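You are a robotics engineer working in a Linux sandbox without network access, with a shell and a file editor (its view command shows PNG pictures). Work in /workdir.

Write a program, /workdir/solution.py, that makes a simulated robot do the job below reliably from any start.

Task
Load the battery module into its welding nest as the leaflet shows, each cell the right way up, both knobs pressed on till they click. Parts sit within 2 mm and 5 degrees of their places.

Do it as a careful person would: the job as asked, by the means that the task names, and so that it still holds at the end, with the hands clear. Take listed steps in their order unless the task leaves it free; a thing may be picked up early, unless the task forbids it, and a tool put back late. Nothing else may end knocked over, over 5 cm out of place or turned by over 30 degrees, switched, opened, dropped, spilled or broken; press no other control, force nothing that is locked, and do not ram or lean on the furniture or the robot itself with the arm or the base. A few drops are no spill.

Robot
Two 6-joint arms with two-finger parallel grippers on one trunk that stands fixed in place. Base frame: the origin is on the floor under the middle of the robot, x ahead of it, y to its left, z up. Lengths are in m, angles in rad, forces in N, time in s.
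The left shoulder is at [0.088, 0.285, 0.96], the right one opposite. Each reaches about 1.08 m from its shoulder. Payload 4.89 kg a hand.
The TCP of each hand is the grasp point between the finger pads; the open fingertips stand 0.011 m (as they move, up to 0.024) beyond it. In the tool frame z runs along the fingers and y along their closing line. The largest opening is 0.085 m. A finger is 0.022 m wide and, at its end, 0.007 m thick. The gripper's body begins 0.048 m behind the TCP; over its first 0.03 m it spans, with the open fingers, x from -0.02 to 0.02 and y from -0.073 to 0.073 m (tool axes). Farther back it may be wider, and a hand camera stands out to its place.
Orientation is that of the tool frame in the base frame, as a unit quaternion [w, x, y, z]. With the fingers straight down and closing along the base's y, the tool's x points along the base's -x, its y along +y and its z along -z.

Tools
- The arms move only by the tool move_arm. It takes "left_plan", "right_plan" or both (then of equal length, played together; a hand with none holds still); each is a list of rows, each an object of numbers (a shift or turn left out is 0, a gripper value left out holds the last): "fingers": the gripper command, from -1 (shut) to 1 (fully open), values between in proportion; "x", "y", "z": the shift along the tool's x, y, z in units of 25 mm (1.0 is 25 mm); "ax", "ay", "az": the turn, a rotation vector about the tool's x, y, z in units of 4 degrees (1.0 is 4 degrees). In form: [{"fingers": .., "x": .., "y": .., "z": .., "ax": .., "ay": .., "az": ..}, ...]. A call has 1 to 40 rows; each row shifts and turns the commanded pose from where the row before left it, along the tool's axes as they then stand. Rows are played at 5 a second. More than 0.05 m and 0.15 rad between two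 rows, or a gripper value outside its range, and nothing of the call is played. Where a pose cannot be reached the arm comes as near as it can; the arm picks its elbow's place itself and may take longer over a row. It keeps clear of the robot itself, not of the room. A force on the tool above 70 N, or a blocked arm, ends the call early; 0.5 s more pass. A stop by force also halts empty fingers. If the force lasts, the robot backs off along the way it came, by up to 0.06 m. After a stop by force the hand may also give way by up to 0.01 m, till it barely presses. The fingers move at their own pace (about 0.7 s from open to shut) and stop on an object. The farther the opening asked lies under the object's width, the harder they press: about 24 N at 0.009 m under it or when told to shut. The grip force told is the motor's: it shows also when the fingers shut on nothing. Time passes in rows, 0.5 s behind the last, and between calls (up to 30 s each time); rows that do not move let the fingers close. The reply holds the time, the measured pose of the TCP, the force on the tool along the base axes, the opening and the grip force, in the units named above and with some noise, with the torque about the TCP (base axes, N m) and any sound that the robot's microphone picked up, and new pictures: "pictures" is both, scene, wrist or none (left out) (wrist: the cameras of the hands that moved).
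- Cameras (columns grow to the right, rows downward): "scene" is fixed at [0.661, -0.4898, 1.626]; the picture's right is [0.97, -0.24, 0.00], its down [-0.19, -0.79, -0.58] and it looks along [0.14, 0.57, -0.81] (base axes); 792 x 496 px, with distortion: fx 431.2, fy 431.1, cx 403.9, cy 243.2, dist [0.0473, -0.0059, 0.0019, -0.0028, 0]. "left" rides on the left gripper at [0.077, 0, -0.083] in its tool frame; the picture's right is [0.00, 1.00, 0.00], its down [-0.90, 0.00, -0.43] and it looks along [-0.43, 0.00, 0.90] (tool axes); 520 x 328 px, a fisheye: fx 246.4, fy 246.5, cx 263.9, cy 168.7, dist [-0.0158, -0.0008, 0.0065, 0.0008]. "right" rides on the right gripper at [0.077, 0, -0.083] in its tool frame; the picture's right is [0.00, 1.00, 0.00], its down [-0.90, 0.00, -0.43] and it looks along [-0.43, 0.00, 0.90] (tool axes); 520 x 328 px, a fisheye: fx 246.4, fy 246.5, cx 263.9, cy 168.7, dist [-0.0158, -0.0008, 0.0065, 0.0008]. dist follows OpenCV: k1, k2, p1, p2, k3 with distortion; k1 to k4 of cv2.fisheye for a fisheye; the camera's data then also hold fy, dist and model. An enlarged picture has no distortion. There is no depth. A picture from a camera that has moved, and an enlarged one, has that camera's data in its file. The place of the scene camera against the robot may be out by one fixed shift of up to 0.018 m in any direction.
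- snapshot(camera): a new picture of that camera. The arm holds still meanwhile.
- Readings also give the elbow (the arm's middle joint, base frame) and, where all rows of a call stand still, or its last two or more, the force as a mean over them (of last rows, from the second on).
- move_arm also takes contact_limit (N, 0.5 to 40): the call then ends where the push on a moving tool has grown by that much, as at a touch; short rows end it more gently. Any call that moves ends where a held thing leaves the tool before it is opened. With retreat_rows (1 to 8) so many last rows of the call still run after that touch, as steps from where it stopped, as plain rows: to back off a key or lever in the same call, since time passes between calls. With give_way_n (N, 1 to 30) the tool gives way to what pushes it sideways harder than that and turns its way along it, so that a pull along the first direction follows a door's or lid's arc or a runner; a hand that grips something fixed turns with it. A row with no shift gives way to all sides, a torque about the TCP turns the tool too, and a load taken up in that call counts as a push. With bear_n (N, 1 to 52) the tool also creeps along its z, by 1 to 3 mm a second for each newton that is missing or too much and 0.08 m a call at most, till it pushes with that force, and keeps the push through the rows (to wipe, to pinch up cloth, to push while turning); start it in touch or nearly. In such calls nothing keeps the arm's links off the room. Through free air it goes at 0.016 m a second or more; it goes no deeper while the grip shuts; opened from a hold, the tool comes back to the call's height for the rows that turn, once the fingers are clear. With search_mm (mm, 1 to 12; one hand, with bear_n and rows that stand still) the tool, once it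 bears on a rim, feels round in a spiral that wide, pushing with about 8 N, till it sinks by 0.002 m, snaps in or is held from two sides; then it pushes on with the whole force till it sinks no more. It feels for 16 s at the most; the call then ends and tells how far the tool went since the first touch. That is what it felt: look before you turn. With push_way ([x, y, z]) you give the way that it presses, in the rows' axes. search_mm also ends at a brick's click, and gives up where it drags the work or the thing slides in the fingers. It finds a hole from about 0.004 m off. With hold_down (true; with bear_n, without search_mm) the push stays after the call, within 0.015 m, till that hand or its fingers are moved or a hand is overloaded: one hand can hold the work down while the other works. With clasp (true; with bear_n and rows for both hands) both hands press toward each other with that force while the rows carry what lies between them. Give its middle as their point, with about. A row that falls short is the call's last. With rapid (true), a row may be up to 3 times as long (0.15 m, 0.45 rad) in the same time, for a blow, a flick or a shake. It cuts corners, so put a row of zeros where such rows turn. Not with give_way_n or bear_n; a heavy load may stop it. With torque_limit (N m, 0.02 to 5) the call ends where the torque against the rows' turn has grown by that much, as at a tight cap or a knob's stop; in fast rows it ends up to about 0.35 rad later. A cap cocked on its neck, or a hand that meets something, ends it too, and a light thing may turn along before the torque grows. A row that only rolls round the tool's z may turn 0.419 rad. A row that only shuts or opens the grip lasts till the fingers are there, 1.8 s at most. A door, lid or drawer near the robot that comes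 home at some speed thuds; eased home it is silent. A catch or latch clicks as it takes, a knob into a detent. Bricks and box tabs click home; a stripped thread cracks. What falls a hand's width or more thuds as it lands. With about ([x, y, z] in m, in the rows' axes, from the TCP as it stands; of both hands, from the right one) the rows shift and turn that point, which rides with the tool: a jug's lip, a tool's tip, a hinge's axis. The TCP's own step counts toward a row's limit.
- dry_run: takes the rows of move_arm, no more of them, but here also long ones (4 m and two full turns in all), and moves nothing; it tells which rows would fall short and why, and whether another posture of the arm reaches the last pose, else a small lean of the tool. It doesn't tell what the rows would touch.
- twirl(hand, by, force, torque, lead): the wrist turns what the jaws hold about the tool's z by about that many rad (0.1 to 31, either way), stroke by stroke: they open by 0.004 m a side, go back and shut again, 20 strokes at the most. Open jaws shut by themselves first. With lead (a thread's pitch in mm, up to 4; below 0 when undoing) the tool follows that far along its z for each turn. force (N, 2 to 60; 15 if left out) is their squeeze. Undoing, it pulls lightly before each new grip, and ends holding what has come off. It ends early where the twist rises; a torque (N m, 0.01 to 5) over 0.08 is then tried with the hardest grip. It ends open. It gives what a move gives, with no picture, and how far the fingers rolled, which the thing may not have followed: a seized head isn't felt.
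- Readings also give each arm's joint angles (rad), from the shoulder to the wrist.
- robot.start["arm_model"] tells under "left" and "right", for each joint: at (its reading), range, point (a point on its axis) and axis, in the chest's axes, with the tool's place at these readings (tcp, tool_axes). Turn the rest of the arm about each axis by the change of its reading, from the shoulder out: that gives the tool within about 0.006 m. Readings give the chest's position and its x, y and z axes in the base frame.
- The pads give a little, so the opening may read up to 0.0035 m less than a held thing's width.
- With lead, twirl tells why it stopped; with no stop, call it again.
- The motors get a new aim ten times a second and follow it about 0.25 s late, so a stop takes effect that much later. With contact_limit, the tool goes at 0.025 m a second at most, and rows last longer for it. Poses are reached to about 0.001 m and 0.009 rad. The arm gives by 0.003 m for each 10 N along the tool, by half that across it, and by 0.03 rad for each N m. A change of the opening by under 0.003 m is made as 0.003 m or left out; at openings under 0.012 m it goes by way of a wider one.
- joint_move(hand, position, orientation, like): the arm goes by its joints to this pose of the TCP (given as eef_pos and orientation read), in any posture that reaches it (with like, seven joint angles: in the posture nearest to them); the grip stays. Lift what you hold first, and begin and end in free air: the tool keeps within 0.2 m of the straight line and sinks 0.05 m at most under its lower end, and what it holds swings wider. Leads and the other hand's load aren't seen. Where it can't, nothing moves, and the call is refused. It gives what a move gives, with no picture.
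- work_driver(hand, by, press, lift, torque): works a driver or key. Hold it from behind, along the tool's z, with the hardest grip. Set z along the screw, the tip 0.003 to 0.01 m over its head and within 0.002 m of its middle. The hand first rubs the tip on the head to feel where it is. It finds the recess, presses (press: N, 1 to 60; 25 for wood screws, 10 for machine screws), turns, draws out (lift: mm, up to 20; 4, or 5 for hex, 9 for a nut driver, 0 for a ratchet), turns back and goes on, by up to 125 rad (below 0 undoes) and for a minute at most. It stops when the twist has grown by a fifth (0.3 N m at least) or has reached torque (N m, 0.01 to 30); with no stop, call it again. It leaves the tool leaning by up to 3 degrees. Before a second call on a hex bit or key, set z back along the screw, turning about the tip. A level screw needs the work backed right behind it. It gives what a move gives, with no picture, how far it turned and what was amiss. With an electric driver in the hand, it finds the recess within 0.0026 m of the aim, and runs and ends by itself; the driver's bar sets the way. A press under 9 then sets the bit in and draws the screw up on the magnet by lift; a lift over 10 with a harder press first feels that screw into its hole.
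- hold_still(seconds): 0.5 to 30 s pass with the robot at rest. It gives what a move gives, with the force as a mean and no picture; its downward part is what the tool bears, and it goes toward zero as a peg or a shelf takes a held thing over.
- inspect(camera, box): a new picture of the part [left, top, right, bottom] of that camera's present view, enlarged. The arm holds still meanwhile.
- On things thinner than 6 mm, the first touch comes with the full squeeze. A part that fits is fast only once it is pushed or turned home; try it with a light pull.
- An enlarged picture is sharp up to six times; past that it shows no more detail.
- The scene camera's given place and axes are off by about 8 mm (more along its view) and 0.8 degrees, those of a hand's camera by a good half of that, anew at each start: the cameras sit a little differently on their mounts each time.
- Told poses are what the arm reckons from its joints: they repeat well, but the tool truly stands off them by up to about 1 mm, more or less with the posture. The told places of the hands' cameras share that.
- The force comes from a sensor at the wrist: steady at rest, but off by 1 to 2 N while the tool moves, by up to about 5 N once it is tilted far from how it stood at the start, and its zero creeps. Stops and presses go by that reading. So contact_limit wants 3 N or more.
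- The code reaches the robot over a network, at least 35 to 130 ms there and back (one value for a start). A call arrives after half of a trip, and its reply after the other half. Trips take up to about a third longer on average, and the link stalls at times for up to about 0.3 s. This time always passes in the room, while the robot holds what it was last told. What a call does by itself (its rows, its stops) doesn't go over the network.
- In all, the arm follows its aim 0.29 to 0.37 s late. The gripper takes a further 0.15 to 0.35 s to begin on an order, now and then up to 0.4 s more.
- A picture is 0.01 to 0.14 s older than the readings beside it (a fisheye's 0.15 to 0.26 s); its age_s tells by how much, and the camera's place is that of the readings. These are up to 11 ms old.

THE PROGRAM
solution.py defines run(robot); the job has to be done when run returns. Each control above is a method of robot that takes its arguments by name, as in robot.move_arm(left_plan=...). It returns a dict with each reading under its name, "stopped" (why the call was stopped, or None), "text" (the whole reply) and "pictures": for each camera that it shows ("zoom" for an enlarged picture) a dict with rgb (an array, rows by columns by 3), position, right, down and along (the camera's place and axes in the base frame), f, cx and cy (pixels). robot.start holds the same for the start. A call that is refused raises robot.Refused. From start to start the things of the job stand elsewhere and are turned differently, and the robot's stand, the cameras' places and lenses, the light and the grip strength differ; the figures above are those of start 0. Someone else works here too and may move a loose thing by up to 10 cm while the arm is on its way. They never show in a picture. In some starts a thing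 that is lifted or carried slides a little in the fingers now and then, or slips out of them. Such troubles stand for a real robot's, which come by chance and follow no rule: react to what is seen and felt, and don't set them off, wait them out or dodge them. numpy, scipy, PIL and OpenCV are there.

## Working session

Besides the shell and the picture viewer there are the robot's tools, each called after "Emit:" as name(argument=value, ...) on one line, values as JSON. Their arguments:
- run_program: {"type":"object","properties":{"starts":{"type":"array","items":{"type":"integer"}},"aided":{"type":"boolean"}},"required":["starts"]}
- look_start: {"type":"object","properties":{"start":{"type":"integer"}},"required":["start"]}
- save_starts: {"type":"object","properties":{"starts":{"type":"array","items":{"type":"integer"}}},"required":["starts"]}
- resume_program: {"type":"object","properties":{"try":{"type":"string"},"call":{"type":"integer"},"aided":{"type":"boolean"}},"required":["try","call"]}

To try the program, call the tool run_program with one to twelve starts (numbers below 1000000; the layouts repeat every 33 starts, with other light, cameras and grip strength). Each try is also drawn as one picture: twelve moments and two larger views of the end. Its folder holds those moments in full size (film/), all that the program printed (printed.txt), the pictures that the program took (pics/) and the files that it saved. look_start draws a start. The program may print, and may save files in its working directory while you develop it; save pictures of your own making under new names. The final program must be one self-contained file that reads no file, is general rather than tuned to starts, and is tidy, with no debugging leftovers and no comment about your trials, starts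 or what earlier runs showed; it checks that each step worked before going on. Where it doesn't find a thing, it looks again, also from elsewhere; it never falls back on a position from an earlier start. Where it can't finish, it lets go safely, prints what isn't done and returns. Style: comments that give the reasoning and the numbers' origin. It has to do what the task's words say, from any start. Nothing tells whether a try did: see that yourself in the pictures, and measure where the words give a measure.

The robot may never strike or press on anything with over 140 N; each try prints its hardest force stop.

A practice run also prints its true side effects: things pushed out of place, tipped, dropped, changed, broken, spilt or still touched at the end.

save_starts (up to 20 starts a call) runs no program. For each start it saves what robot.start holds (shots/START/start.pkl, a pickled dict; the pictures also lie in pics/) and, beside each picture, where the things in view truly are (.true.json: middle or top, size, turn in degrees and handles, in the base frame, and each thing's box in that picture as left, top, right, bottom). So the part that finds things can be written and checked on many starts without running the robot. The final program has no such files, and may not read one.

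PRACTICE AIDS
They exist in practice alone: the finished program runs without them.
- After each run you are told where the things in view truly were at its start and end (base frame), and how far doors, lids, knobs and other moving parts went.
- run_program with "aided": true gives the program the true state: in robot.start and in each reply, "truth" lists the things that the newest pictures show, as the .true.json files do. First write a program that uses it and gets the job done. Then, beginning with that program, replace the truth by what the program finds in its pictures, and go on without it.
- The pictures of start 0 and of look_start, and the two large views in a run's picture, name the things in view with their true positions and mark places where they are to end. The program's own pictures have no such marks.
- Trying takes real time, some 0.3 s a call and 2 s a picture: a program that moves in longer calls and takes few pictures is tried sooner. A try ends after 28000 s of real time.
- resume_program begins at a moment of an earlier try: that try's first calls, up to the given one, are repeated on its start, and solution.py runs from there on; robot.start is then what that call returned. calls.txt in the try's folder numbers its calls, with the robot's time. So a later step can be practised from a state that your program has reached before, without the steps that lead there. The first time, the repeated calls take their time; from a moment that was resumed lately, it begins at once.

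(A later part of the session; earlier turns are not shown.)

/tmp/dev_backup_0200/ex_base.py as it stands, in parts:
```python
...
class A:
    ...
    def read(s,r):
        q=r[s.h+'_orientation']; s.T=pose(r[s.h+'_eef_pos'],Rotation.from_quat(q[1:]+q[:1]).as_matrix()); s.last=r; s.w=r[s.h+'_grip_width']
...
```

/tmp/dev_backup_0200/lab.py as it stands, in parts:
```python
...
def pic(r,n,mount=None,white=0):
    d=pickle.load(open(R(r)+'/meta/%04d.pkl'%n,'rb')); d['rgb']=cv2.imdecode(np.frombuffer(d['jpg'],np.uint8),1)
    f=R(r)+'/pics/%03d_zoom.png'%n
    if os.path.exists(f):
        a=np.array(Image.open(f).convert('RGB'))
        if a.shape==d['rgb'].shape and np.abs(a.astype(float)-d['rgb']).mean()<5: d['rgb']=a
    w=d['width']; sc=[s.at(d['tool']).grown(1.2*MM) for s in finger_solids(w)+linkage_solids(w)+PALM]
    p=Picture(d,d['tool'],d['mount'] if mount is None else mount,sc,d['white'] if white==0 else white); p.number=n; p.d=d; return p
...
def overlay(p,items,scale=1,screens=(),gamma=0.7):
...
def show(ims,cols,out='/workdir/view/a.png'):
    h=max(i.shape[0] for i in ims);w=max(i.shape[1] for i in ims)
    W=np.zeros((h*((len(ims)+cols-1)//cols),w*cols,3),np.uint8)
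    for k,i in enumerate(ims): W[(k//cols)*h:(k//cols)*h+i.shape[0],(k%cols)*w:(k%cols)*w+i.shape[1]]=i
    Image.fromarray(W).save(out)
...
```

```bash
cd /workdir; for s in 124 127 133; do echo "== $s"; grep -av "^ *[0-9]* c[0-9]* t[0-9]*    " runs/041_start$s/log.txt | grep -a -B3 -A400 "slipped out" | grep -a "MISHAP\|fetch\|put \|shove\|set down\|side\|sight\|found $( [ $s = 124 ] && echo term || ([ $s = 127 ] && echo insul || echo 'batt.*tilt [1-9][0-9]') )" | tail -22 | cut -c1-215; done
```

```text
== 124
1648 c510 t1243 MISHAP the terminal bus bar is no longer where it was
1674 c527 t1268 found terminal bus bar (726.6 -83.8 740.0) yaw 130.1 tilt 0.0 score 0.67 merit 0.67 sure 0.00
1695 c530 t1288 fit side terminal bus bar score 0.36 merit 0.34 n 56 moved [-3.2 0.1 0.1 | 0.01 -0.00 2.19] err [0.5 0.4 0.7 | 0.30 0.30 1.43] (728.6 -86.3 740.1) yaw 132.3 tilt 0.0 pics [530]
1696 c530 t1288 MISHAP the terminal bus bar is no longer where it was
1728 c547 t1312 found terminal bus bar (715.8 -146.1 747.2) yaw -89.7 tilt 151.9 score 0.91 merit 0.69 sure inf
1768 c565 t1354 found terminal bus bar (715.8 -146.1 747.2) yaw -89.7 tilt 151.9 score 0.95 merit 0.50 recalled
1802 c583 t1388 found terminal bus bar (726.0 -83.6 740.0) yaw -47.7 tilt 0.0 score 0.79 merit 0.79 sure 0.29
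1812 c583 t1388 fetch terminal bus bar (726.0 -83.6 740.0) yaw -47.7 tilt 0.0 right G(11 -17 28) pitch -0 heading -138 open 12 gap 0.0 cost 2.33+0.69
1825 c586 t1411 fit sight terminal bus bar score 0.43 merit 0.39 n 58 moved [-1.2 0.2 -0.1 | -0.00 0.00 -0.88] err [0.1 0.9 0.7 | 0.30 0.29 0.78] (725.3 -82.5 740.0) yaw -48.6 tilt 0.0 pics [586]
1825 c586 t1411 MISHAP the terminal bus bar is no longer where it was
1858 c603 t1435 found terminal bus bar (715.6 -174.3 747.1) yaw 90.1 tilt 152.0 score 0.91 merit 0.70 sure inf
1902 c621 t1476 found terminal bus bar (715.5 -137.4 751.3) yaw -91.1 tilt 88.4 score 1.00 merit 0.73 sure inf
1937 c639 t1512 found terminal bus bar (725.9 -83.5 740.0) yaw -47.5 tilt 0.0 score 0.77 merit 0.77 sure 0.29
1947 c639 t1512 fetch terminal bus bar (725.9 -83.5 740.0) yaw -47.5 tilt 0.0 right G(11 -17 28) pitch -0 heading -137 open 12 gap 0.0 cost 2.33+0.71
1963 c642 t1536 fit sight terminal bus bar score 0.42 merit 0.37 n 53 moved [-1.3 0.6 -0.1 | -0.00 -0.01 -0.93] err [0.2 0.7 0.7 | 0.30 0.29 0.85] (725.5 -82.2 740.0) yaw -48.4 tilt 0.0 pics [642]
1963 c642 t1536 MISHAP the terminal bus bar is no longer where it was
1997 c659 t1561 found terminal bus bar (715.1 -146.0 747.2) yaw -89.2 tilt 151.9 score 0.95 merit 0.72 sure inf
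2036 c677 t1600 found terminal bus bar (715.1 -146.0 747.2) yaw -89.2 tilt 151.9 score 0.93 merit 0.72 recalled
2072 c695 t1636 found terminal bus bar (725.4 -83.2 740.0) yaw -47.3 tilt 0.0 score 0.77 merit 0.77 sure 0.29
2082 c695 t1636 fetch terminal bus bar (725.4 -83.2 740.0) yaw -47.3 tilt 0.0 right G(11 -17 28) pitch 0 heading -137 open 12 gap 0.0 cost 2.33+0.67
2100 c698 t1659 fit sight terminal bus bar score 0.37 merit 0.32 n 51 moved [-0.8 1.1 -0.0 | -0.00 -0.01 -1.21] err [0.2 0.7 0.7 | 0.30 0.29 0.88] (725.6 -81.9 740.0) yaw -48.5 tilt 0.0 pics [698]
2100 c698 t1659 MISHAP the terminal bus bar is no longer where it was
== 127
 571 c80 t236 found insulating plate (856.0 -143.6 749.3) yaw -179.9 tilt 24.6 score 0.93 merit 0.93 sure inf
 662 c83 t273 fit side insulating plate score 0.89 merit 0.84 n 146 moved [-1.3 0.2 0.2 | 0.13 -0.69 -0.29] err [0.7 0.5 1.2 | 1.06 0.51 0.24] (857.3 -143.9 749.5) yaw -179.9 tilt 24.5 pics [83]
 666 c83 t273 MISHAP no way was found to bring the insulating plate to its place
 691 c100 t298 found insulating plate (856.3 -143.2 750.5) yaw 0.1 tilt 25.5 score 0.89 merit 0.88 sure inf
 750 c103 t335 fit side insulating plate score 0.92 merit 0.86 n 144 moved [0.4 -1.4 -0.5 | 0.02 0.21 -0.23] err [0.8 0.6 1.4 | 1.15 0.55 0.29] (856.7 -144.3 749.4) yaw -0.0 tilt 25.6 pics [103]
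 752 c103 t335 MISHAP no way was found to bring the insulating plate to its place
 773 c120 t361 found insulating plate (858.5 -143.2 744.5) yaw -179.8 tilt 22.4 score 0.86 merit 0.78 sure inf
 834 c123 t398 fit side insulating plate score 0.92 merit 0.86 n 143 moved [-0.6 0.0 2.1 | -1.05 2.35 0.67] err [0.6 0.5 1.3 | 0.92 0.54 0.21] (859.1 -144.0 746.4) yaw 179.9 tilt 23.5 pics [123]
 836 c123 t398 MISHAP no way was found to bring the insulating plate to its place
 856 c140 t420 found insulating plate (856.2 -142.9 747.8) yaw 179.9 tilt 24.0 score 0.96 merit 0.94 sure inf
 987 c143 t456 fit side insulating plate score 0.94 merit 0.87 n 142 moved [-1.3 1.1 1.4 | 0.07 -0.82 -0.09] err [0.6 0.5 1.1 | 0.94 0.48 0.23] (857.5 -144.5 748.6) yaw -179.8 tilt 23.9 pics [143]
 990 c143 t456 MISHAP no way was found to bring the insulating plate to its place
1010 c160 t479 found insulating plate (859.1 -143.0 739.6) yaw -179.9 tilt 0.6 score 0.74 merit 0.71 sure inf
1104 c163 t516 fetch insulating plate (859.4 -143.1 740.0) yaw -179.9 tilt 0.0 right G(-50 0 21) pitch 0 heading -180 open 68 gap 0.0 cost 2.64+1.67
1108 c165 t520 fit sight insulating plate score 0.54 merit 0.48 n 128 moved [-1.1 -0.1 -0.1 | 0.00 -0.00 0.33] err [1.3 0.2 0.7 | 0.30 0.30 0.20] (860.4 -143.0 739.9) yaw -179.6 tilt 0.0 pics [165]
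1108 c165 t520 MISHAP the insulating plate is no longer where it was
1134 c182 t544 found insulating plate (859.0 -143.3 744.8) yaw -179.8 tilt 21.7 score 0.83 merit 0.75 sure inf
1209 c185 t580 fit side insulating plate score 0.91 merit 0.84 n 138 moved [-0.0 -0.4 1.7 | -1.63 3.16 0.99] err [0.7 0.5 1.3 | 0.98 0.55 0.21] (859.1 -143.5 746.5) yaw 179.9 tilt 23.3 pics [185]
1212 c185 t580 MISHAP no way was found to bring the insulating plate to its place
1242 c202 t602 found insulating plate (856.1 -143.4 749.2) yaw -180.0 tilt 24.6 score 0.95 merit 0.95 sure inf
1360 c205 t639 fit side insulating plate score 0.96 merit 0.89 n 142 moved [-0.7 0.6 0.4 | 0.45 -0.31 -0.03] err [0.6 0.5 1.1 | 0.99 0.47 0.24] (856.8 -144.1 749.4) yaw -179.9 tilt 24.2 pics [205]
1362 c205 t639 MISHAP no way was found to bring the insulating plate to its place
== 133
1137 c303 t762 MISHAP the battery cell is no longer where it was
1191 c321 t789 fetch battery cell (816.0 225.9 740.0) yaw 0.0 tilt 0.0 left G(0 0 81) pitch -0 heading -180 open 33 gap 0.0 cost 0.00+0.21
1207 c323 t812 fit sight battery cell score 0.47 merit 0.39 n 66 moved [2.0 -1.6 0.0 | 0.01 0.01 0.00] err [0.5 0.4 0.7 | 0.30 0.30 4.00] (818.0 224.4 740.0) yaw 0.0 tilt 0.0 pics [323]
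1207 c323 t812 MISHAP the battery cell is no longer where it was
1295 c341 t836 fetch battery cell (816.8 225.1 740.0) yaw 0.0 tilt 0.1 left G(0 0 81) pitch 0 heading -165 open 33 gap 0.0 cost 0.00+0.17
1313 c343 t864 fit sight battery cell score 0.45 merit 0.38 n 66 moved [1.3 0.5 0.0 | -0.00 0.01 0.00] err [0.5 0.4 0.7 | 0.30 0.30 4.00] (818.2 225.6 740.1) yaw 0.0 tilt 0.1 pics [343]
1313 c343 t864 MISHAP the battery cell is no longer where it was
1378 c361 t888 fetch battery cell (816.9 226.9 740.0) yaw -0.0 tilt 0.1 left G(0 0 81) pitch 0 heading 180 open 33 gap 0.0 cost 0.00+0.21
1393 c363 t914 fit sight battery cell score 0.47 merit 0.39 n 66 moved [0.8 -3.0 0.0 | 0.02 0.00 -0.00] err [0.5 0.4 0.7 | 0.30 0.30 4.00] (817.7 223.9 740.0) yaw -0.0 tilt 0.0 pics [363]
1393 c363 t914 MISHAP the battery cell is no longer where it was
1451 c381 t941 fetch battery cell (816.2 226.1 740.0) yaw 0.0 tilt 0.0 left G(0 0 81) pitch -0 heading -180 open 33 gap 0.0 cost 0.00+0.21
1466 c383 t968 fit sight battery cell score 0.47 merit 0.39 n 66 moved [1.8 -1.5 0.0 | 0.01 0.01 0.00] err [0.5 0.4 0.7 | 0.30 0.30 4.00] (818.1 224.6 740.0) yaw 0.0 tilt 0.0 pics [383]
1466 c383 t968 MISHAP the battery cell is no longer where it was
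1517 c401 t992 fetch battery cell (817.2 225.2 740.0) yaw 0.0 tilt 0.1 left G(0 0 81) pitch 0 heading -165 open 33 gap 0.0 cost 0.00+0.17
1534 c403 t1019 fit sight battery cell score 0.44 merit 0.37 n 66 moved [0.8 0.7 0.0 | -0.00 0.00 0.00] err [0.5 0.4 0.7 | 0.30 0.30 4.00] (817.9 225.9 740.0) yaw 0.0 tilt 0.1 pics [403]
1534 c403 t1019 MISHAP the battery cell is no longer where it was
1584 c421 t1043 fetch battery cell (816.5 227.2 740.0) yaw -0.0 tilt 0.1 left G(0 0 81) pitch 0 heading 180 open 33 gap 0.0 cost 0.00+0.21
1596 c423 t1070 fit sight battery cell score 0.48 merit 0.40 n 64 moved [1.4 -3.1 0.0 | 0.02 0.01 0.00] err [0.5 0.4 0.7 | 0.30 0.30 4.00] (817.9 224.1 740.1) yaw -0.0 tilt 0.0 pics [423]
1596 c423 t1070 MISHAP the battery cell is no longer where it was
1645 c441 t1097 fetch battery cell (815.9 225.8 740.0) yaw -0.0 tilt 0.0 left G(0 0 81) pitch -0 heading 180 open 33 gap 0.0 cost 0.00+0.21
1659 c443 t1124 fit sight battery cell score 0.47 merit 0.39 n 66 moved [2.2 -1.4 0.0 | 0.01 0.01 -0.00] err [0.5 0.4 0.7 | 0.30 0.30 4.00] (818.2 224.4 740.0) yaw 0.0 tilt 0.0 pics [443]
1659 c443 t1124 MISHAP the battery cell is no longer where it was
```

```bash
cd /workdir; cat dev/lab.py | head -120; cat dev/restock.py
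```

```text
# offline helpers on run folders
exec(open('/workdir/dev/fake.py').read().split("if __name__")[0])
import glob, re
from PIL import Image
def R(r): return glob.glob('/workdir/runs/%03d_*'%r)[0] if isinstance(r,int) else glob.glob('/workdir/runs/'+r+'*')[0]
def pic(r,n,mount=None,white=0):
    d=pickle.load(open(R(r)+'/meta/%04d.pkl'%n,'rb')); d['rgb']=cv2.imdecode(np.frombuffer(d['jpg'],np.uint8),1)
    f=R(r)+'/pics/%03d_zoom.png'%n
    if os.path.exists(f):
        a=np.array(Image.open(f).convert('RGB'))
        if a.shape==d['rgb'].shape and np.abs(a.astype(float)-d['rgb']).mean()<5: d['rgb']=a
    w=d['width']; sc=[s.at(d['tool']).grown(1.2*MM) for s in finger_solids(w)+linkage_solids(w)+PALM]
    p=Picture(d,d['tool'],d['mount'] if mount is None else mount,sc,d['white'] if white==0 else white); p.number=n; p.d=d; return p
def fitrec(r,n,label): 
    d=pickle.load(open(R(r)+'/meta/%04d_%s.fit'%(n,label),'rb')); d['shape']=_SHAPES.get(d['shape']); return d
def overlay(p,items,scale=1,screens=(),gamma=0.7):
    im=np.clip(np.maximum(p.image,0)**gamma*200,0,255).astype(np.uint8)
    im=cv2.resize(im,None,fx=scale,fy=scale,interpolation=cv2.INTER_CUBIC) if scale!=1 else im.copy()
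    for shape,T in items:
        m=Matches(p,shape,T,0.7*MM,screens)
        if not m.count: continue
        u=p.pixels(apply(T,m.point)); ok=m.found&(np.abs(m.miss(T))<0.3*MM+0.5*m.pixel)
        for a,o in zip(u,ok): cv2.circle(im,tuple(int(round(v*16)) for v in (a+0.5)*scale-0.5),18,(0,255,0) if o else (255,0,255),-1,cv2.LINE_AA,4)
    return im
def crop(p,shape,T,size=400,screens=(),pad=1.25,draw=True):
    u=p.pixels(shape.skin(T,1)); c=(u.min(0)+u.max(0))/2; h=(u.max(0)-u.min(0)).max()/2*pad; k=size/2/h
    im=overlay(p,[(shape,T)]*draw,k,screens); M=np.float32([[1,0,size/2-c[0]*k],[0,1,size/2-c[1]*k]]); return cv2.warpAffine(im,M,(size,size))
def show(ims,cols,out='/workdir/view/a.png'):
    h=max(i.shape[0] for i in ims);w=max(i.shape[1] for i in ims)
    W=np.zeros((h*((len(ims)+cols-1)//cols),w*cols,3),np.uint8)
    for k,i in enumerate(ims): W[(k//cols)*h:(k//cols)*h+i.shape[0],(k%cols)*w:(k%cols)*w+i.shape[1]]=i
    Image.fromarray(W).save(out)
def surveys(r):
    """lists of picture numbers that precede each take_stock"""
    L=open(R(r)+'/log.txt').read(); ends=sorted({int(c) for c in re.findall(r' c(\d+) t\d+ found',L)})
    ns=sorted(int(os.path.basename(f)[:4]) for f in glob.glob(R(r)+'/meta/*.pkl'))
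    return [[n for n in ns if n<=e][-8:] for e in ends]
# offline: the first survey after each mishap, from the state before it.  args: [forget] RUNPREFIX..
import sys
ARGS=sys.argv[1:]; sys.argv=['x']
exec(open('/workdir/dev/regress.py').read())
LOG=[]
note=lambda *a:LOG.append(a)
def cases(prefixes,most=3):
    for pre in prefixes:
        for f in sorted(glob.glob('/workdir/runs/%s*/log.txt'%pre)):
            r=f.split('/')[3]; L=open(f,errors='ignore').read(); S=surveys(r); last=None; k=0
            for c in re.findall(r' c(\d+) t\d+ MISHAP (.*)',L):
                s=next((s for s in S if s[0]>int(c[0])),None)
                if s and s!=last and (k<most or 'slipped' in c[1]): last=s; k+=1; yield r,int(c[0]),c[1],s
if __name__=='__main__' and ARGS:
  for r,c,why,s in cases([a for a in ARGS if a!='forget']):
    j=state_before(r,c)
    if not j: continue
    b=j.bench; old=b.loose; t=time.time(); LOG.clear()
    if 'forget' in ARGS: b.things=[x for x in b.things if x.state!='loose']
    b.take_stock([pic(r,k) for k in s])
    new=[x for x in b.loose if not any(o.shape is x.shape and np.linalg.norm(o.shape.middle(o.T)-x.shape.middle(x.T))<6*MM for o in old)]
    sc={(a[1],a[2]):a[3][6:10] for a in LOG if a[0]=='found'}
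    print(r,c,why[4:22],'| missing',{p.shape.name for p in PATTERNS if b.missing(p.shape)} or '-','| new',['%s %s %s'%(x.shape.name[:8],where(x.T),sc.get((x.shape.name,where(x.T)),'')) for x in new],'%.0fs'%(time.time()-t),flush=True)
```

```bash
cd /workdir; export OPENBLAS_NUM_THREADS=1; python3 - <<'EOF'
import sys; sys.argv=['x']
exec(open('/workdir/dev/lab.py').read())
ims=[]
for r,n in (('041_start124',530),('041_start124',586),('041_start127',83),('041_start127',165),('041_start133',323),('041_start133',343)):
    p=pic(r,n); ims.append(overlay(p,[]))
show(ims,3)
EOF
```

```text
(no output)
```

View /workdir/view/a.png

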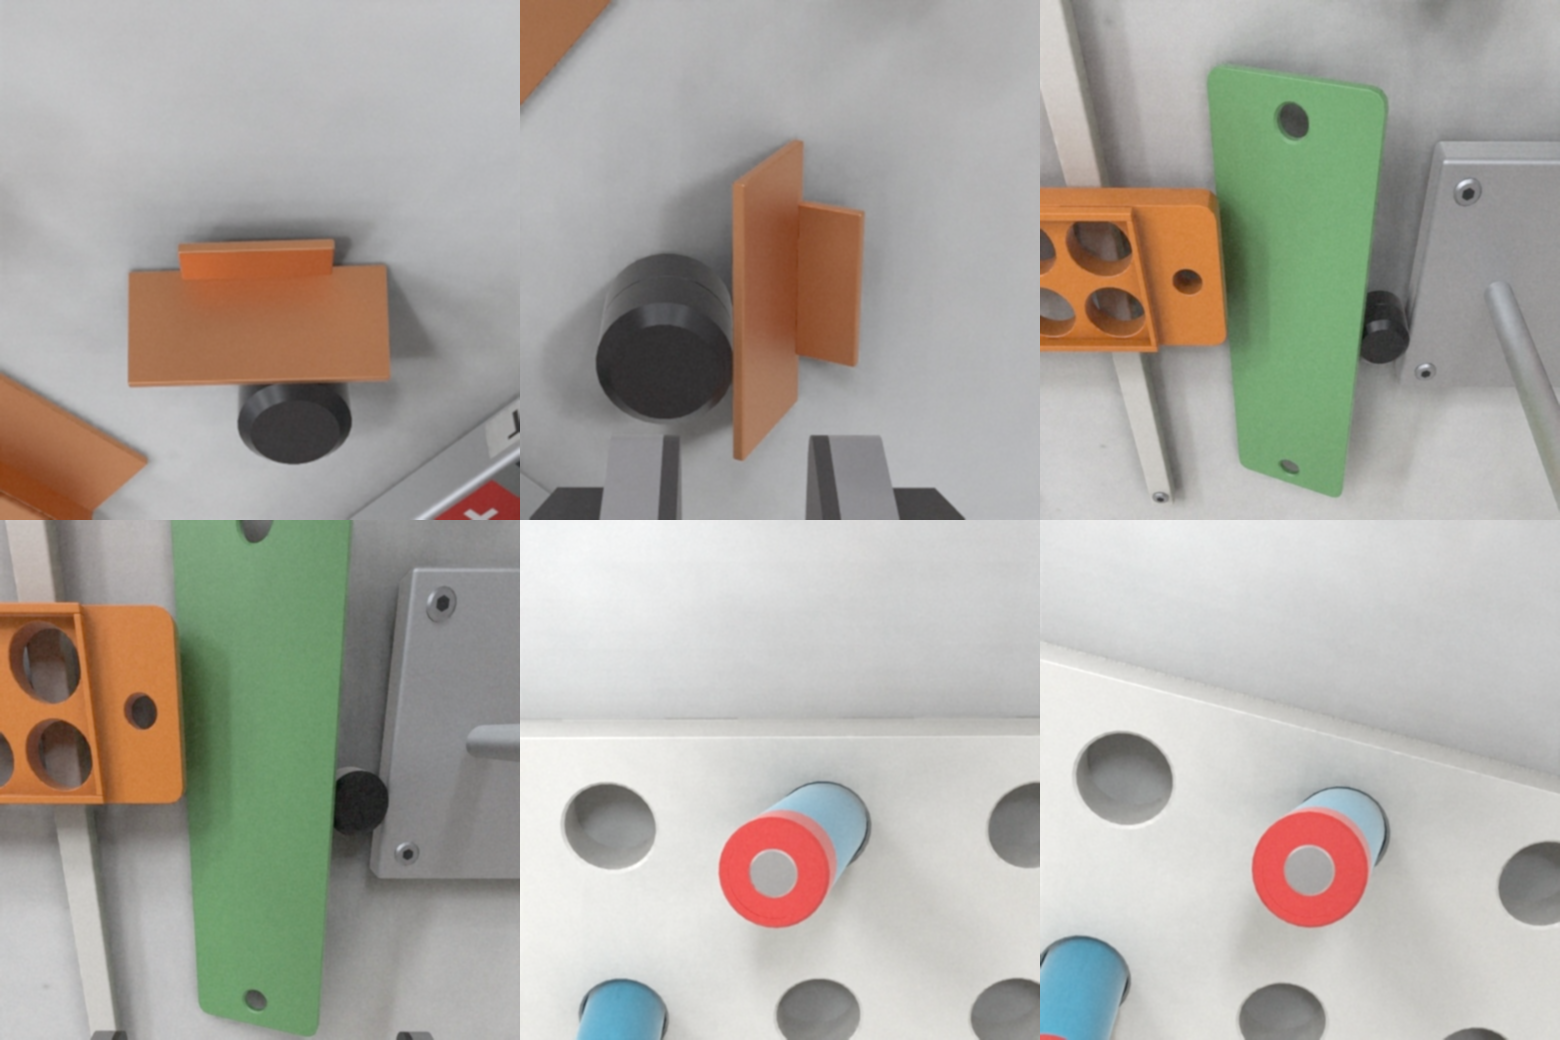

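```bash
cd /workdir; cat dev/d_vision.py; sed -n '/^def make_terminal/,/^class Place/p' dev/c_parts.py
```

```text
# ----------------------------------------------------------------------------------------------
# Pictures, and fitting a shape's edges to them.
# ----------------------------------------------------------------------------------------------

def ramp(value, low, high):
    return np.clip((value - low) / (high - low), 0, 1)


class Picture:
    """An enlarged picture (it has no distortion), white-balanced so that the table reads about 1."""

    def __init__(self, data, tool, mount, screens=(), white=None):
        self.tool, self.mount, self.screens = tool, mount, list(screens)
        self.focal, self.centre = float(data["f"]), np.array([data["cx"], data["cy"]], float)
        rgb = np.asarray(data["rgb"], np.float32)
        self.size = np.array(rgb.shape[1::-1])
        if white is None:
            # The table is the largest pale area in a wide view; its median colour serves as white.
            some = rgb[::4, ::4].reshape(-1, 3)
            pale = some[some.min(axis=1) > 0.62 * some.max(axis=1)]
            pale = pale if len(pale) > 200 else some
            bright = pale.sum(axis=1)
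            white = np.median(pale[bright > 0.62 * np.percentile(bright, 92)], axis=0)
        self.white = white
        self.image = cv2.GaussianBlur(rgb / np.maximum(white, 1), (0, 0), 0.9)

    @property
    def T(self):
        return self.tool @ self.mount

    @property
    def eye(self):
        return self.T[:3, 3]

    def project(self, X):
        """Pixels of points given in the camera's axes."""
        return X[..., :2] / np.maximum(X[..., 2:], 1e-3) * self.focal + self.centre

    def pixels(self, points):
        return self.project(apply(inv(self.T), points))

    def sample(self, pixels):
        grid = np.asarray(pixels, np.float32)
        return cv2.remap(self.image, grid[..., 0], grid[..., 1], cv2.INTER_LINEAR, borderMode=cv2.BORDER_REPLICATE)

    def colours(self, points):
        return self.sample(self.pixels(points)[None])[0]

    def visible(self, points, solids=()):
        u = self.pixels(points)
        seen = (u > 3).all(axis=1) & (u < self.size - 4).all(axis=1)
        if seen.any():
            eye, middle = self.eye, points.mean(axis=0)
            solids = self.screens + list(solids)
            spread = np.linalg.norm(points - middle, axis=1).max()
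            centres = np.reshape([solid.T[:3, 3] for solid in solids], (-1, 3))
            for solid, aside in zip(solids, np.linalg.norm(np.cross(centres - eye, unit(middle - eye)), axis=1)):
                if aside < solid.radius + spread:
                    seen &= ~solid.hides(eye, points)
        return seen

    def free(self, solids, level):
        """Mask of the pixels that see down to this height past the hand and the given solids."""
        mask = np.ones(self.image.shape[:2], np.uint8)
        for solid in self.screens + list(solids):
            points = solid.skin(0.01)
            above = points[:, 2] > level - 2 * MM
            # A cell that reaches this height is masked as a whole, lest its foot be taken for another cell.
            X = apply(inv(self.T), points[above | (solid.round and above.any())])
            X = X[X[:, 2] > 0.01]
            if len(X) > 2:
                cv2.fillConvexPoly(mask, cv2.convexHull(self.project(X).astype(np.int32)), 0)
        return mask.astype(np.float32)


class Matches:
    """For each visible edge point of a shape, the nearest fitting edge in one picture."""

    def __init__(self, picture, shape, T, reach, screens=(), creases=True):
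        self.picture = picture
        point, tangent, outward, colour, crease = shape.seen_from(apply(inv(T), picture.eye))
        own = [solid.grown(-0.45 * MM) for solid in shape.at(T)]
        shows = np.ones(len(point), bool)
        for solid in own * shape.even:
            shows &= crease | ~solid.hides(picture.eye, 2 * apply(T, point) - picture.eye)
        keep = shows & picture.visible(apply(T, point), own + list(screens)) & (creases | ~crease)
        self.point, tangent, outward, colour = point[keep], tangent[keep], outward[keep], colour[keep]
        self.crease, self.count, self.share = crease[keep], int(keep.sum()), keep.sum() / shows.sum()
        if not self.count:
            return
        C = inv(picture.T) @ T
        X = apply(C, self.point)
        u = picture.project(X)
        along = unit(picture.project(apply(C, self.point + 1e-4 * tangent)) - u)
        self.normal = np.c_[along[:, 1], -along[:, 0]]
        out = picture.project(apply(C, self.point + 1e-4 * outward)) - u
        self.normal *= np.where((self.normal * out).sum(axis=1) < 0, -1, 1)[:, None]
        self.pixel = X[:, 2] / picture.focal

        span = np.maximum(reach / self.pixel, 2.0)
        steps = np.arange(-np.ceil(span.max()) - 2, np.ceil(span.max()) + 3)
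        line = u[:, None] + steps[None, :, None] * self.normal[:, None]
        profile = sum(picture.sample(line + side * along[:, None]) for side in (-1.5, 0, 1.5)) / 3
        change, steps = profile[:, :-2] - profile[:, 2:], steps[1:-1]
        strength = np.where(colour.any(axis=1)[:, None], (change * colour[:, None]).sum(axis=2),
                            np.linalg.norm(change, axis=2) * 0.58)
        # A change is judged against the brightness there, so that edges on black parts count too.
        floor = 0.008 + 0.028 * profile[:, 1:-1].mean(axis=2)
        peak = np.zeros(strength.shape, bool)
        peak[:, 1:-1] = (strength[:, 1:-1] >= strength[:, :-2]) & (strength[:, 1:-1] > strength[:, 2:])
        peak &= (strength > floor) & (np.abs(steps) <= span[:, None])
        merit = np.where(peak, strength * np.exp(-(steps / span[:, None]) ** 2), 0)
        i, best = np.arange(self.count), np.clip(merit.argmax(axis=1), 1, len(steps) - 2)
        a, b, c = strength[i, best - 1], strength[i, best], strength[i, best + 1]
        where = steps[best] + np.clip(0.5 * (a - c) / np.minimum(a - 2 * b + c, -1e-9), -1, 1)
        self.found = merit.max(axis=1) > 0
        self.quality = self.found * np.clip(b / (3 * floor[i, best]), 0, 1)
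        self.target = u + where[:, None] * self.normal

    def miss(self, T):
        """How far each edge lies from its match, as a length at the thing's distance."""
        u = self.picture.project(apply(inv(self.picture.T) @ T, self.point))
        return ((u - self.target) * self.normal).sum(axis=1) * self.pixel

    def slopes(self, T):
        """Change of the misses with a nudge of the thing, and with a nudge of the camera."""
        C, picture = inv(self.picture.T) @ T, self.picture
        X = apply(C, self.point)
        u = picture.project(X)
        g = np.stack([((picture.project(X + 1e-5 * e) - u) * self.normal).sum(axis=1) for e in np.eye(3)], axis=1)
        g *= self.pixel[:, None] / 1e-5
        own = g @ C[:3, :3]
        return np.c_[own, np.cross(self.point, own)], -np.c_[g, np.cross(X, g)]

    def weights(self, miss, reach):
        # Neighbouring points err alike, so each counts as if it were good to 0.5 mm or a pixel.
        return self.quality / (1 + (miss / (0.3 * reach)) ** 2) ** 2 / (0.5 * MM + self.pixel) ** 2


def doubt(place, height, tilt, yaw, up=EZ):
    """How far a pose may be off (mm, mm, degrees, degrees), in the order of a nudge; up is in the thing's axes."""
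    share = np.square(up)
    return np.r_[(place + (height - place) * share) * MM, (tilt + (yaw - tilt) * share) * DEG]


class Fit:
    """The pose that lays a shape's edges on those in the pictures, sought from a guess."""

    REACHES = np.array([12, 8, 5.5, 4, 2.8, 2, 1.4, 1, 0.7, 0.7]) * MM

    def __init__(self, shape, guess, pictures, spread, reach=4 * MM, screens=(), start=None):
        self.shape, self.T = shape, guess if start is None else start
        self.score = self.merit = self.detail = self.count = 0
        self.error = np.full(6, np.inf)   # DEV
        prior = np.diag(1 / spread ** 2)
        for r in self.REACHES[self.REACHES <= reach * 1.01]:
            sets = [Matches(p, shape, self.T, r, screens, r < 3 * MM) for p in pictures]
            sets = [m for m in sets if m.count]
            if not sets:
                return
            for _ in range(3):
                H, g = prior.copy(), prior @ offset(guess, self.T)
                for m in sets:
                    miss, J = m.miss(self.T), m.slopes(self.T)[0]
                    w = m.weights(miss, r)
                    H += J.T @ (J * w[:, None])
                    g += J.T @ (w * miss)
                self.T = nudge(self.T, -np.linalg.solve(H, g))
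        # The score is the share of the visible outline that has a matching edge right on it.
        slack = lambda pixel: np.maximum(0.3 * MM + 0.5 * pixel, shape.blur * pixel)
        hits = np.concatenate([m.found & (np.abs(m.miss(self.T)) < slack(m.pixel)) for m in sets])
        outline = ~np.concatenate([m.crease for m in sets])
        self.sets, self.count = sets, outline.sum()
        self.score = hits[outline].mean() if self.count else 0.0
        self.detail = hits.mean()   # with the faint edges within, which show only in some light
        self.merit = self.score * np.sqrt(max(m.share for m in sets))   # a thing that is mostly hidden proves less
        self.error = np.sqrt(np.diag(np.linalg.inv(H)))   # DEV


def search(shape, guess, pictures, spread, reach, screens=(), tries=12):
    """The best fit from the guess and, unless that is convincing, from starts scattered about it."""
    middle = pose(shape.solids[0].T[:3, 3])
    steps = np.random.default_rng(0).uniform(-1.4, 1.4, (tries, 6)) * spread
    best = Fit(shape, guess, pictures, spread, reach, screens)
    for step in steps:
        if best.score > 0.8 or not best.count:
            break
        fit = Fit(shape, guess, pictures, spread, reach, screens, nudge(guess @ middle, step) @ inv(middle))
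        best = max(best, fit, key=lambda f: f.merit)
    # A row of like holes also fits, though less well, a hole or two along.
    for x in (shape.pitch, -shape.pitch):
        while x and best.score < 0.85:
            fit = Fit(shape, best.T @ shift(x), pictures, spread, reach, screens)
            if fit.merit <= best.merit:
                break
            best = fit
    return best


def adjust_mount(mount, nominal, sightings):
    """The camera's mount that best explains several sightings (shape, pose, spread, pictures) together."""
    poses = [T for _, T, _, _ in sightings]
    for reach in np.repeat(Fit.REACHES[4:], 2):
        # A hand's camera sits within about 0.45 degrees of its nominal aim.
        H = np.diag(1 / np.concatenate([doubt(10, 10, 0.45, 0.45)] + [spread for _, _, spread, _ in sightings]) ** 2)
        g = H @ np.concatenate([offset(nominal, mount)] + [offset(s[1], T) for s, T in zip(sightings, poses)])
        for i, ((shape, _, _, pictures), T) in enumerate(zip(sightings, poses)):
            for picture in pictures:
                picture.mount = mount
                m = Matches(picture, shape, T, reach)
                if m.count:
                    miss, J = m.miss(T), np.zeros((m.count, len(g)))
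                    J[:, 6 * i + 6:6 * i + 12], J[:, :6] = m.slopes(T)
                    w = m.weights(miss, reach)
                    H += J.T @ (J * w[:, None])
                    g += J.T @ (w * miss)
        steps = -np.linalg.solve(H, g).reshape(-1, 6)
        mount, poses = nudge(mount, steps[0]), [nudge(T, step) for T, step in zip(poses, steps[1:])]
    return mount, poses
def make_terminal():
    s = Shape("terminal bus bar")
    s.solids = [block((-11, 11), (-24, 24), (0, 2)), block((9.2, 11.2), (-14, 14), (0, 13))]
    s.twin = spin(EZ, np.pi)
    s.slab(rectangle((-11.2, 11.2), (-24.2, 24.2), 1, 2), (0.1, 1.9), WARM, crease=False)
    top = rectangle((9.3, 11.1), (-14, 14), 0.2, 2)
    s.edge(top, 12.9, PLAIN, faint=True)
    s.edge(top, 12.9, PLAIN, crease=False)
    for y in (-13.1, 13.1):
        s.rod(10.2, y, 1, (3.5, 12), PLAIN)
    return s


def make_cell():
    s = Shape("battery cell")   # z points to the red end
    s.solids = [drum(0, 0, 10.5, (0, 70))]
    s.turns = ANY_WAY
    s.blur = 1.6   # the glossy wrap pales toward its outline, and its rim at the bare end is only 1.5 mm wide
    s.rod(0, 0, 10.5, (1, 57), BLUE)
    s.rod(0, 0, 10.5, (61, 69), RED)
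    s.edge(circle(0, 0, 10.5, 48), 69.4, RED, crease=False)
    s.edge(circle(0, 0, 4.55, 20), 70, RED, hole=True, paint=True)
    s.edge(circle(0, 0, 10.5, 48), 0.3, BLUE, face=-1, crease=False)
    s.edge(circle(0, 0, 9, 32), 0, BLUE, face=-1, hole=True, paint=True)
    return s


def make_knob():
    s = Shape("knob")   # its bore opens downward
    s.solids = [drum(0, 0, 11, (0, 20)), drum(0, 0, 8.5, (20, 22.5))]
    s.turns = ANY_WAY
    s.rod(0, 0, 10.9, (1, 19), DARK)
    s.edge(circle(0, 0, 10.9, 48), 0.3, DARK, face=-1, crease=False)
    s.edge(circle(0, 0, 10.9, 48), 19.9, DARK, crease=False)
    s.edge(circle(0, 0, 8.5, 36), 22.5, DARK, crease=False)
    return s


NEST, LEAFLET, TRAY, RAILS = make_nest(), make_leaflet(), make_tray(), make_rails()
PLATE, LOWER, UPPER, MASK = make_plate(), make_lower_frame(), make_upper_frame(), make_mask()
BRIDGE, TERMINAL, CELL, KNOB = make_bridge(), make_terminal(), make_cell(), make_knob()
LONG_PARTS, BARS = (PLATE, LOWER, UPPER, MASK), (BRIDGE, TERMINAL)
LOWER.pitch = UPPER.pitch = MASK.pitch = 26 * MM
BRIDGE.even = TERMINAL.even = KNOB.even = True


def tipped(shape, degrees):
    """The pose of a thing tipped about its y (a long one about its x): on the ground, its middle over the origin."""
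    T = spin(EX if shape in LONG_PARTS else EY, degrees * DEG) @ inv(shape.solids[0].T)
    return raised(T, -shape.skin(T, 1)[:, 2].min())


def toppled(shape, T):
    """Where a thing that is let go at T comes to rest: a tilted bar falls upright, about its lowest edge.

    By their centres of mass a bridge does so from up to 82 degrees, the terminal from between -79 and 74."""
    if shape not in BARS or tilt_of(T) > 80 * DEG:
        return T
    pivot = min(shape.skin(T, 1), key=lambda point: point[2])
    return pose(pivot, turn(unit(np.cross(T[:3, 2], EZ)) * tilt_of(T))) @ pose(-pivot) @ T


KNOB.twin = tipped(KNOB, 180)
# The tilts at which the small things can come to rest after a fall: upright, on a side or the tab, or on their backs.
RESTS = {CELL: (0, 90, 180), KNOB: (0, 90, 180), TERMINAL: (0, 90, -152), BRIDGE: (0, 153, 180)}


class Place:
```

```bash
cd /workdir
cp -r dev /tmp/dev_backup_0400; cat dev/b_shape.py | sed -n 1,175p; grep -n "^def \|^class " dev/a_geom.py; sed -n '/^def make_tray/,/^def make_plate/p' dev/c_parts.py
```

```text
# ----------------------------------------------------------------------------------------------
# Shapes: solids for clearance and occlusion, edges for finding a thing's pose in a picture.
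# ----------------------------------------------------------------------------------------------

# How a thing stands out from a grey background, as weights on white-balanced red, green, blue.
PLAIN = (0, 0, 0)   # no rule: any change of colour counts
DARK = (-0.33, -0.34, -0.33)
LIGHT = (0.33, 0.34, 0.33)
GREEN = (-0.7, 1.4, -0.7)
WARM = (0.9, 0, -0.9)
RED = (1.0, -0.5, -0.5)
BLUE = (-1.2, 0.4, 0.8)


class Solid:
    """A box or an upright cylinder: half sizes about the origin of its pose."""

    def __init__(self, T, half, round_=False):
        self.T, self.half, self.round = T, np.asarray(half, float), round_
        self.radius = np.linalg.norm(self.half)

    def at(self, T):
        return Solid(T @ self.T, self.half, self.round)

    def grown(self, by):
        return Solid(self.T, self.half + by, self.round)

    def local(self, points):
        return (points - self.T[:3, 3]) @ self.T[:3, :3]

    def distance(self, points):
        p = self.local(points)
        d = np.abs(p) - self.half
        if self.round:
            d = np.c_[np.hypot(p[:, 0], p[:, 1]) - self.half[0], d[:, 2]]
        return np.linalg.norm(np.maximum(d, 0), axis=1) + np.minimum(d.max(axis=1), 0)

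    def hides(self, eye, points):
        """Which of the sight lines from the eye to the points pass through this solid."""
        o = self.local(eye)
        d = self.local(points) - o
        d[np.abs(d) < 1e-9] = 1e-9
        a, b = (-self.half - o) / d, (self.half - o) / d
        enter, leave = np.minimum(a, b).max(axis=1), np.maximum(a, b).min(axis=1)
        if self.round:
            dd = (d[:, :2] ** 2).sum(axis=1)
            middle = -(d[:, :2] @ o[:2]) / dd
            square = middle ** 2 - (o[:2] @ o[:2] - self.half[0] ** 2) / dd
            root = np.sqrt(np.maximum(square, 0))
            enter, leave = np.maximum(enter, middle - root), np.minimum(leave, middle + root)
        return np.maximum(enter, 0) < np.minimum(leave, 1) - 1e-9

    def skin(self, spacing):
        """Points on the surface."""
        grid = [np.linspace(-h, h, max(2, int(np.ceil(2 * h / spacing)) + 1)) for h in self.half]
        if self.round:
            a = np.linspace(0, 2 * np.pi, max(8, int(2 * np.pi * self.half[0] / spacing)), endpoint=False)
            p = [(self.half[0] * np.cos(b), self.half[0] * np.sin(b), z) for b in a for z in grid[2]]
            p += [(0, 0, -self.half[2]), (0, 0, self.half[2])]
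        else:
            p = np.array(list(itertools.product(*grid)))
            p = p[(np.abs(p) > self.half - 1e-9).any(axis=1)]
        return apply(self.T, p)


def block(x, y, z):
    """A box from its ranges in mm."""
    ranges = np.sort(np.array([x, y, z], float)) * MM
    return Solid(pose(ranges.mean(axis=1)), np.diff(ranges)[:, 0] / 2)


def drum(x, y, radius, z):
    """An upright cylinder from its middle, radius and range of height in mm."""
    return Solid(shift(x * MM, y * MM, np.mean(z) * MM), np.array([radius, radius, (z[1] - z[0]) / 2]) * MM, True)


def rectangle(x, y, corner=0.0, spacing=3.0):
    """Points (mm) and outward normals along a rectangle's sides, sparing its corners."""
    points, normals = [], []
    for axis, (along, ends) in enumerate(((y, x), (x, y))):
        n = max(2, round((along[1] - along[0] - 2 * corner) / spacing))
        for s in along[0] + corner + (np.arange(n) + 0.5) / n * (along[1] - along[0] - 2 * corner):
            for end, sign in zip(ends, (-1, 1)):
                points.append((end, s) if axis == 0 else (s, end))
                normals.append((sign, 0) if axis == 0 else (0, sign))
    return np.array(points, float), np.array(normals, float)


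def line(a, b, n, normal):
    return np.linspace(a, b, n), np.tile(np.array(normal, float), (n, 1))


def circle(x, y, radius, n=20):
    a = (np.arange(n) + 0.5) * 2 * np.pi / n
    normals = np.c_[np.cos(a), np.sin(a)]
    return normals * radius + (x, y), normals


class Shape:
    """What is known of one kind of thing. All sizes are given in mm, in the thing's own axes."""

    def __init__(self, name):
        self.name, self.solids, self.rods = name, [], []
        self.edges = np.zeros((0, 16))
        self.turns = [np.eye(4)]   # the turns that change nothing about it
        self.pitch = 0.0   # of its row of holes, if it has one
        self.even = False   # all of one colour, so that an edge with its own body behind it is no outline
        self.blur = 0.0   # by how many pixels its edges may seem out of place in a view from afar
        self.twin = None   # a turn that leaves the outline as it is, though not the faint edges within

    def edge(self, outline, z, colour, face=1, hole=False, paint=False, crease=True, faint=False):
        """An edge between an upright wall and the top (face 1) or bottom (face -1), or a painted line."""
        points, normals = outline
        n = len(points)
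        wall = np.c_[normals, np.zeros(n)] * (-1 if hole else 1)
        kind = 3 if faint else 2 if paint else int(crease)
        rows = np.c_[points * MM, np.full(n, z * MM), np.cross(EZ, wall), wall,
                     np.tile(np.r_[EZ * face, colour, kind], (n, 1))]
        self.edges = np.vstack([self.edges, rows])

    def slab(self, outline, z, colour, crease=True):
        self.edge(outline, z[1], colour, crease=crease)
        self.edge(outline, z[0], colour, face=-1, crease=crease)

    def rod(self, x, y, radius, z, colour):
        """The two flanks of an upright cylinder, which depend on where it is seen from."""
        self.rods.append((np.array([x, y]) * MM, radius * MM, np.array(z) * MM, colour))

    def include(self, other, height):
        """Takes in another shape that sits this much higher."""
        edges = other.edges.copy()
        edges[:, 2] += height
        self.edges = np.vstack([self.edges, edges])
        self.solids += other.at(shift(z=height))
        self.rods += [(middle, radius, z + height, colour) for middle, radius, z, colour in other.rods]

    def at(self, T):
        return [solid.at(T) for solid in self.solids]

    def middle(self, T):
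        return apply(T, self.solids[0].T[:3, 3])

    def skin(self, T, spacing=8 * MM):
        return np.vstack([solid.skin(spacing) for solid in self.at(T)])

    def seen_from(self, eye):
        """Points, tangents, outward normals and colours of the edges that face the eye."""
        point, tangent, wall, face, colour = (self.edges[:, i:i + 3] for i in range(0, 15, 3))
        kind = self.edges[:, 15]
        view = unit(eye - point)
        a, b = (wall * view).sum(axis=1), (face * view).sum(axis=1)
        outline = np.where(kind == 2, b > 0.1, (a > 0) != (b > 0)) & (kind != 3)
        crease = (kind == 1) & (a > 0.12) & (b > 0.12) | (kind == 3) & (b > 0.12)
        colour = np.where(outline[:, None], colour, 0)
        rows = [np.c_[point, tangent, wall, colour, crease][outline | crease]]
        for middle, radius, z, tint in self.rods:
            d = eye[:2] - middle
            if np.linalg.norm(d) < 1.3 * radius:
                continue
            shortened = np.linalg.norm(d) / np.linalg.norm(np.r_[d, eye[2] - z.mean()])
            heights = np.linspace(z[0], z[1], max(2, round((z[1] - z[0]) * shortened / (1.8 * MM))))
            for sign in (-1, 1):
                angle = np.arctan2(d[1], d[0]) + sign * np.arccos(radius / np.linalg.norm(d))
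                out = np.array([np.cos(angle), np.sin(angle), 0])
                rows.append([np.r_[middle + radius * out[:2], h, EZ, out, tint, 0] for h in heights])
        rows = np.vstack(rows)
        return rows[:, 0:3], rows[:, 3:6], rows[:, 6:9], rows[:, 9:12], rows[:, 12] > 0
37:def pose(p=(0, 0, 0), rotation=None):
45:def turn(vector):
49:def turn_vector(rotation):
53:def shift(x=0.0, y=0.0, z=0.0):
57:def spin(axis, angle):
61:def inv(T):
65:def apply(T, points):
69:def nudge(T, step):
74:def offset(A, B):
80:def unit(v):
85:def yaw_of(T):
89:def tilt_of(T):
93:def flat(x, y, z, yaw=0.0):
97:def raised(T, height):
101:def apart(A, B):
105:def pointing_down(heading, pitch=0.0):
110:class Kinematics:
def make_tray():
    s = Shape("cell tray")
    s.solids = [block((-128, 128), (-50, 50), (0, 18))]
    s.edge(rectangle((-128, 128), (-50, 50), 5, 5), 18, LIGHT, crease=False)
    for x in (-120, 120):
        s.edge(circle(x, 0, 4.6, 10), 18, PLAIN, paint=True)
    return s


def make_rails():
    s = Shape("rails")
    for y in (-45, 45):
        s.solids.append(block((-150, 150), (y - 6, y + 6), (0, 10)))
        s.edge(rectangle((-150, 150), (y - 6, y + 6), 1, 5), 10, LIGHT, crease=False)
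    return s


def make_plate():
```

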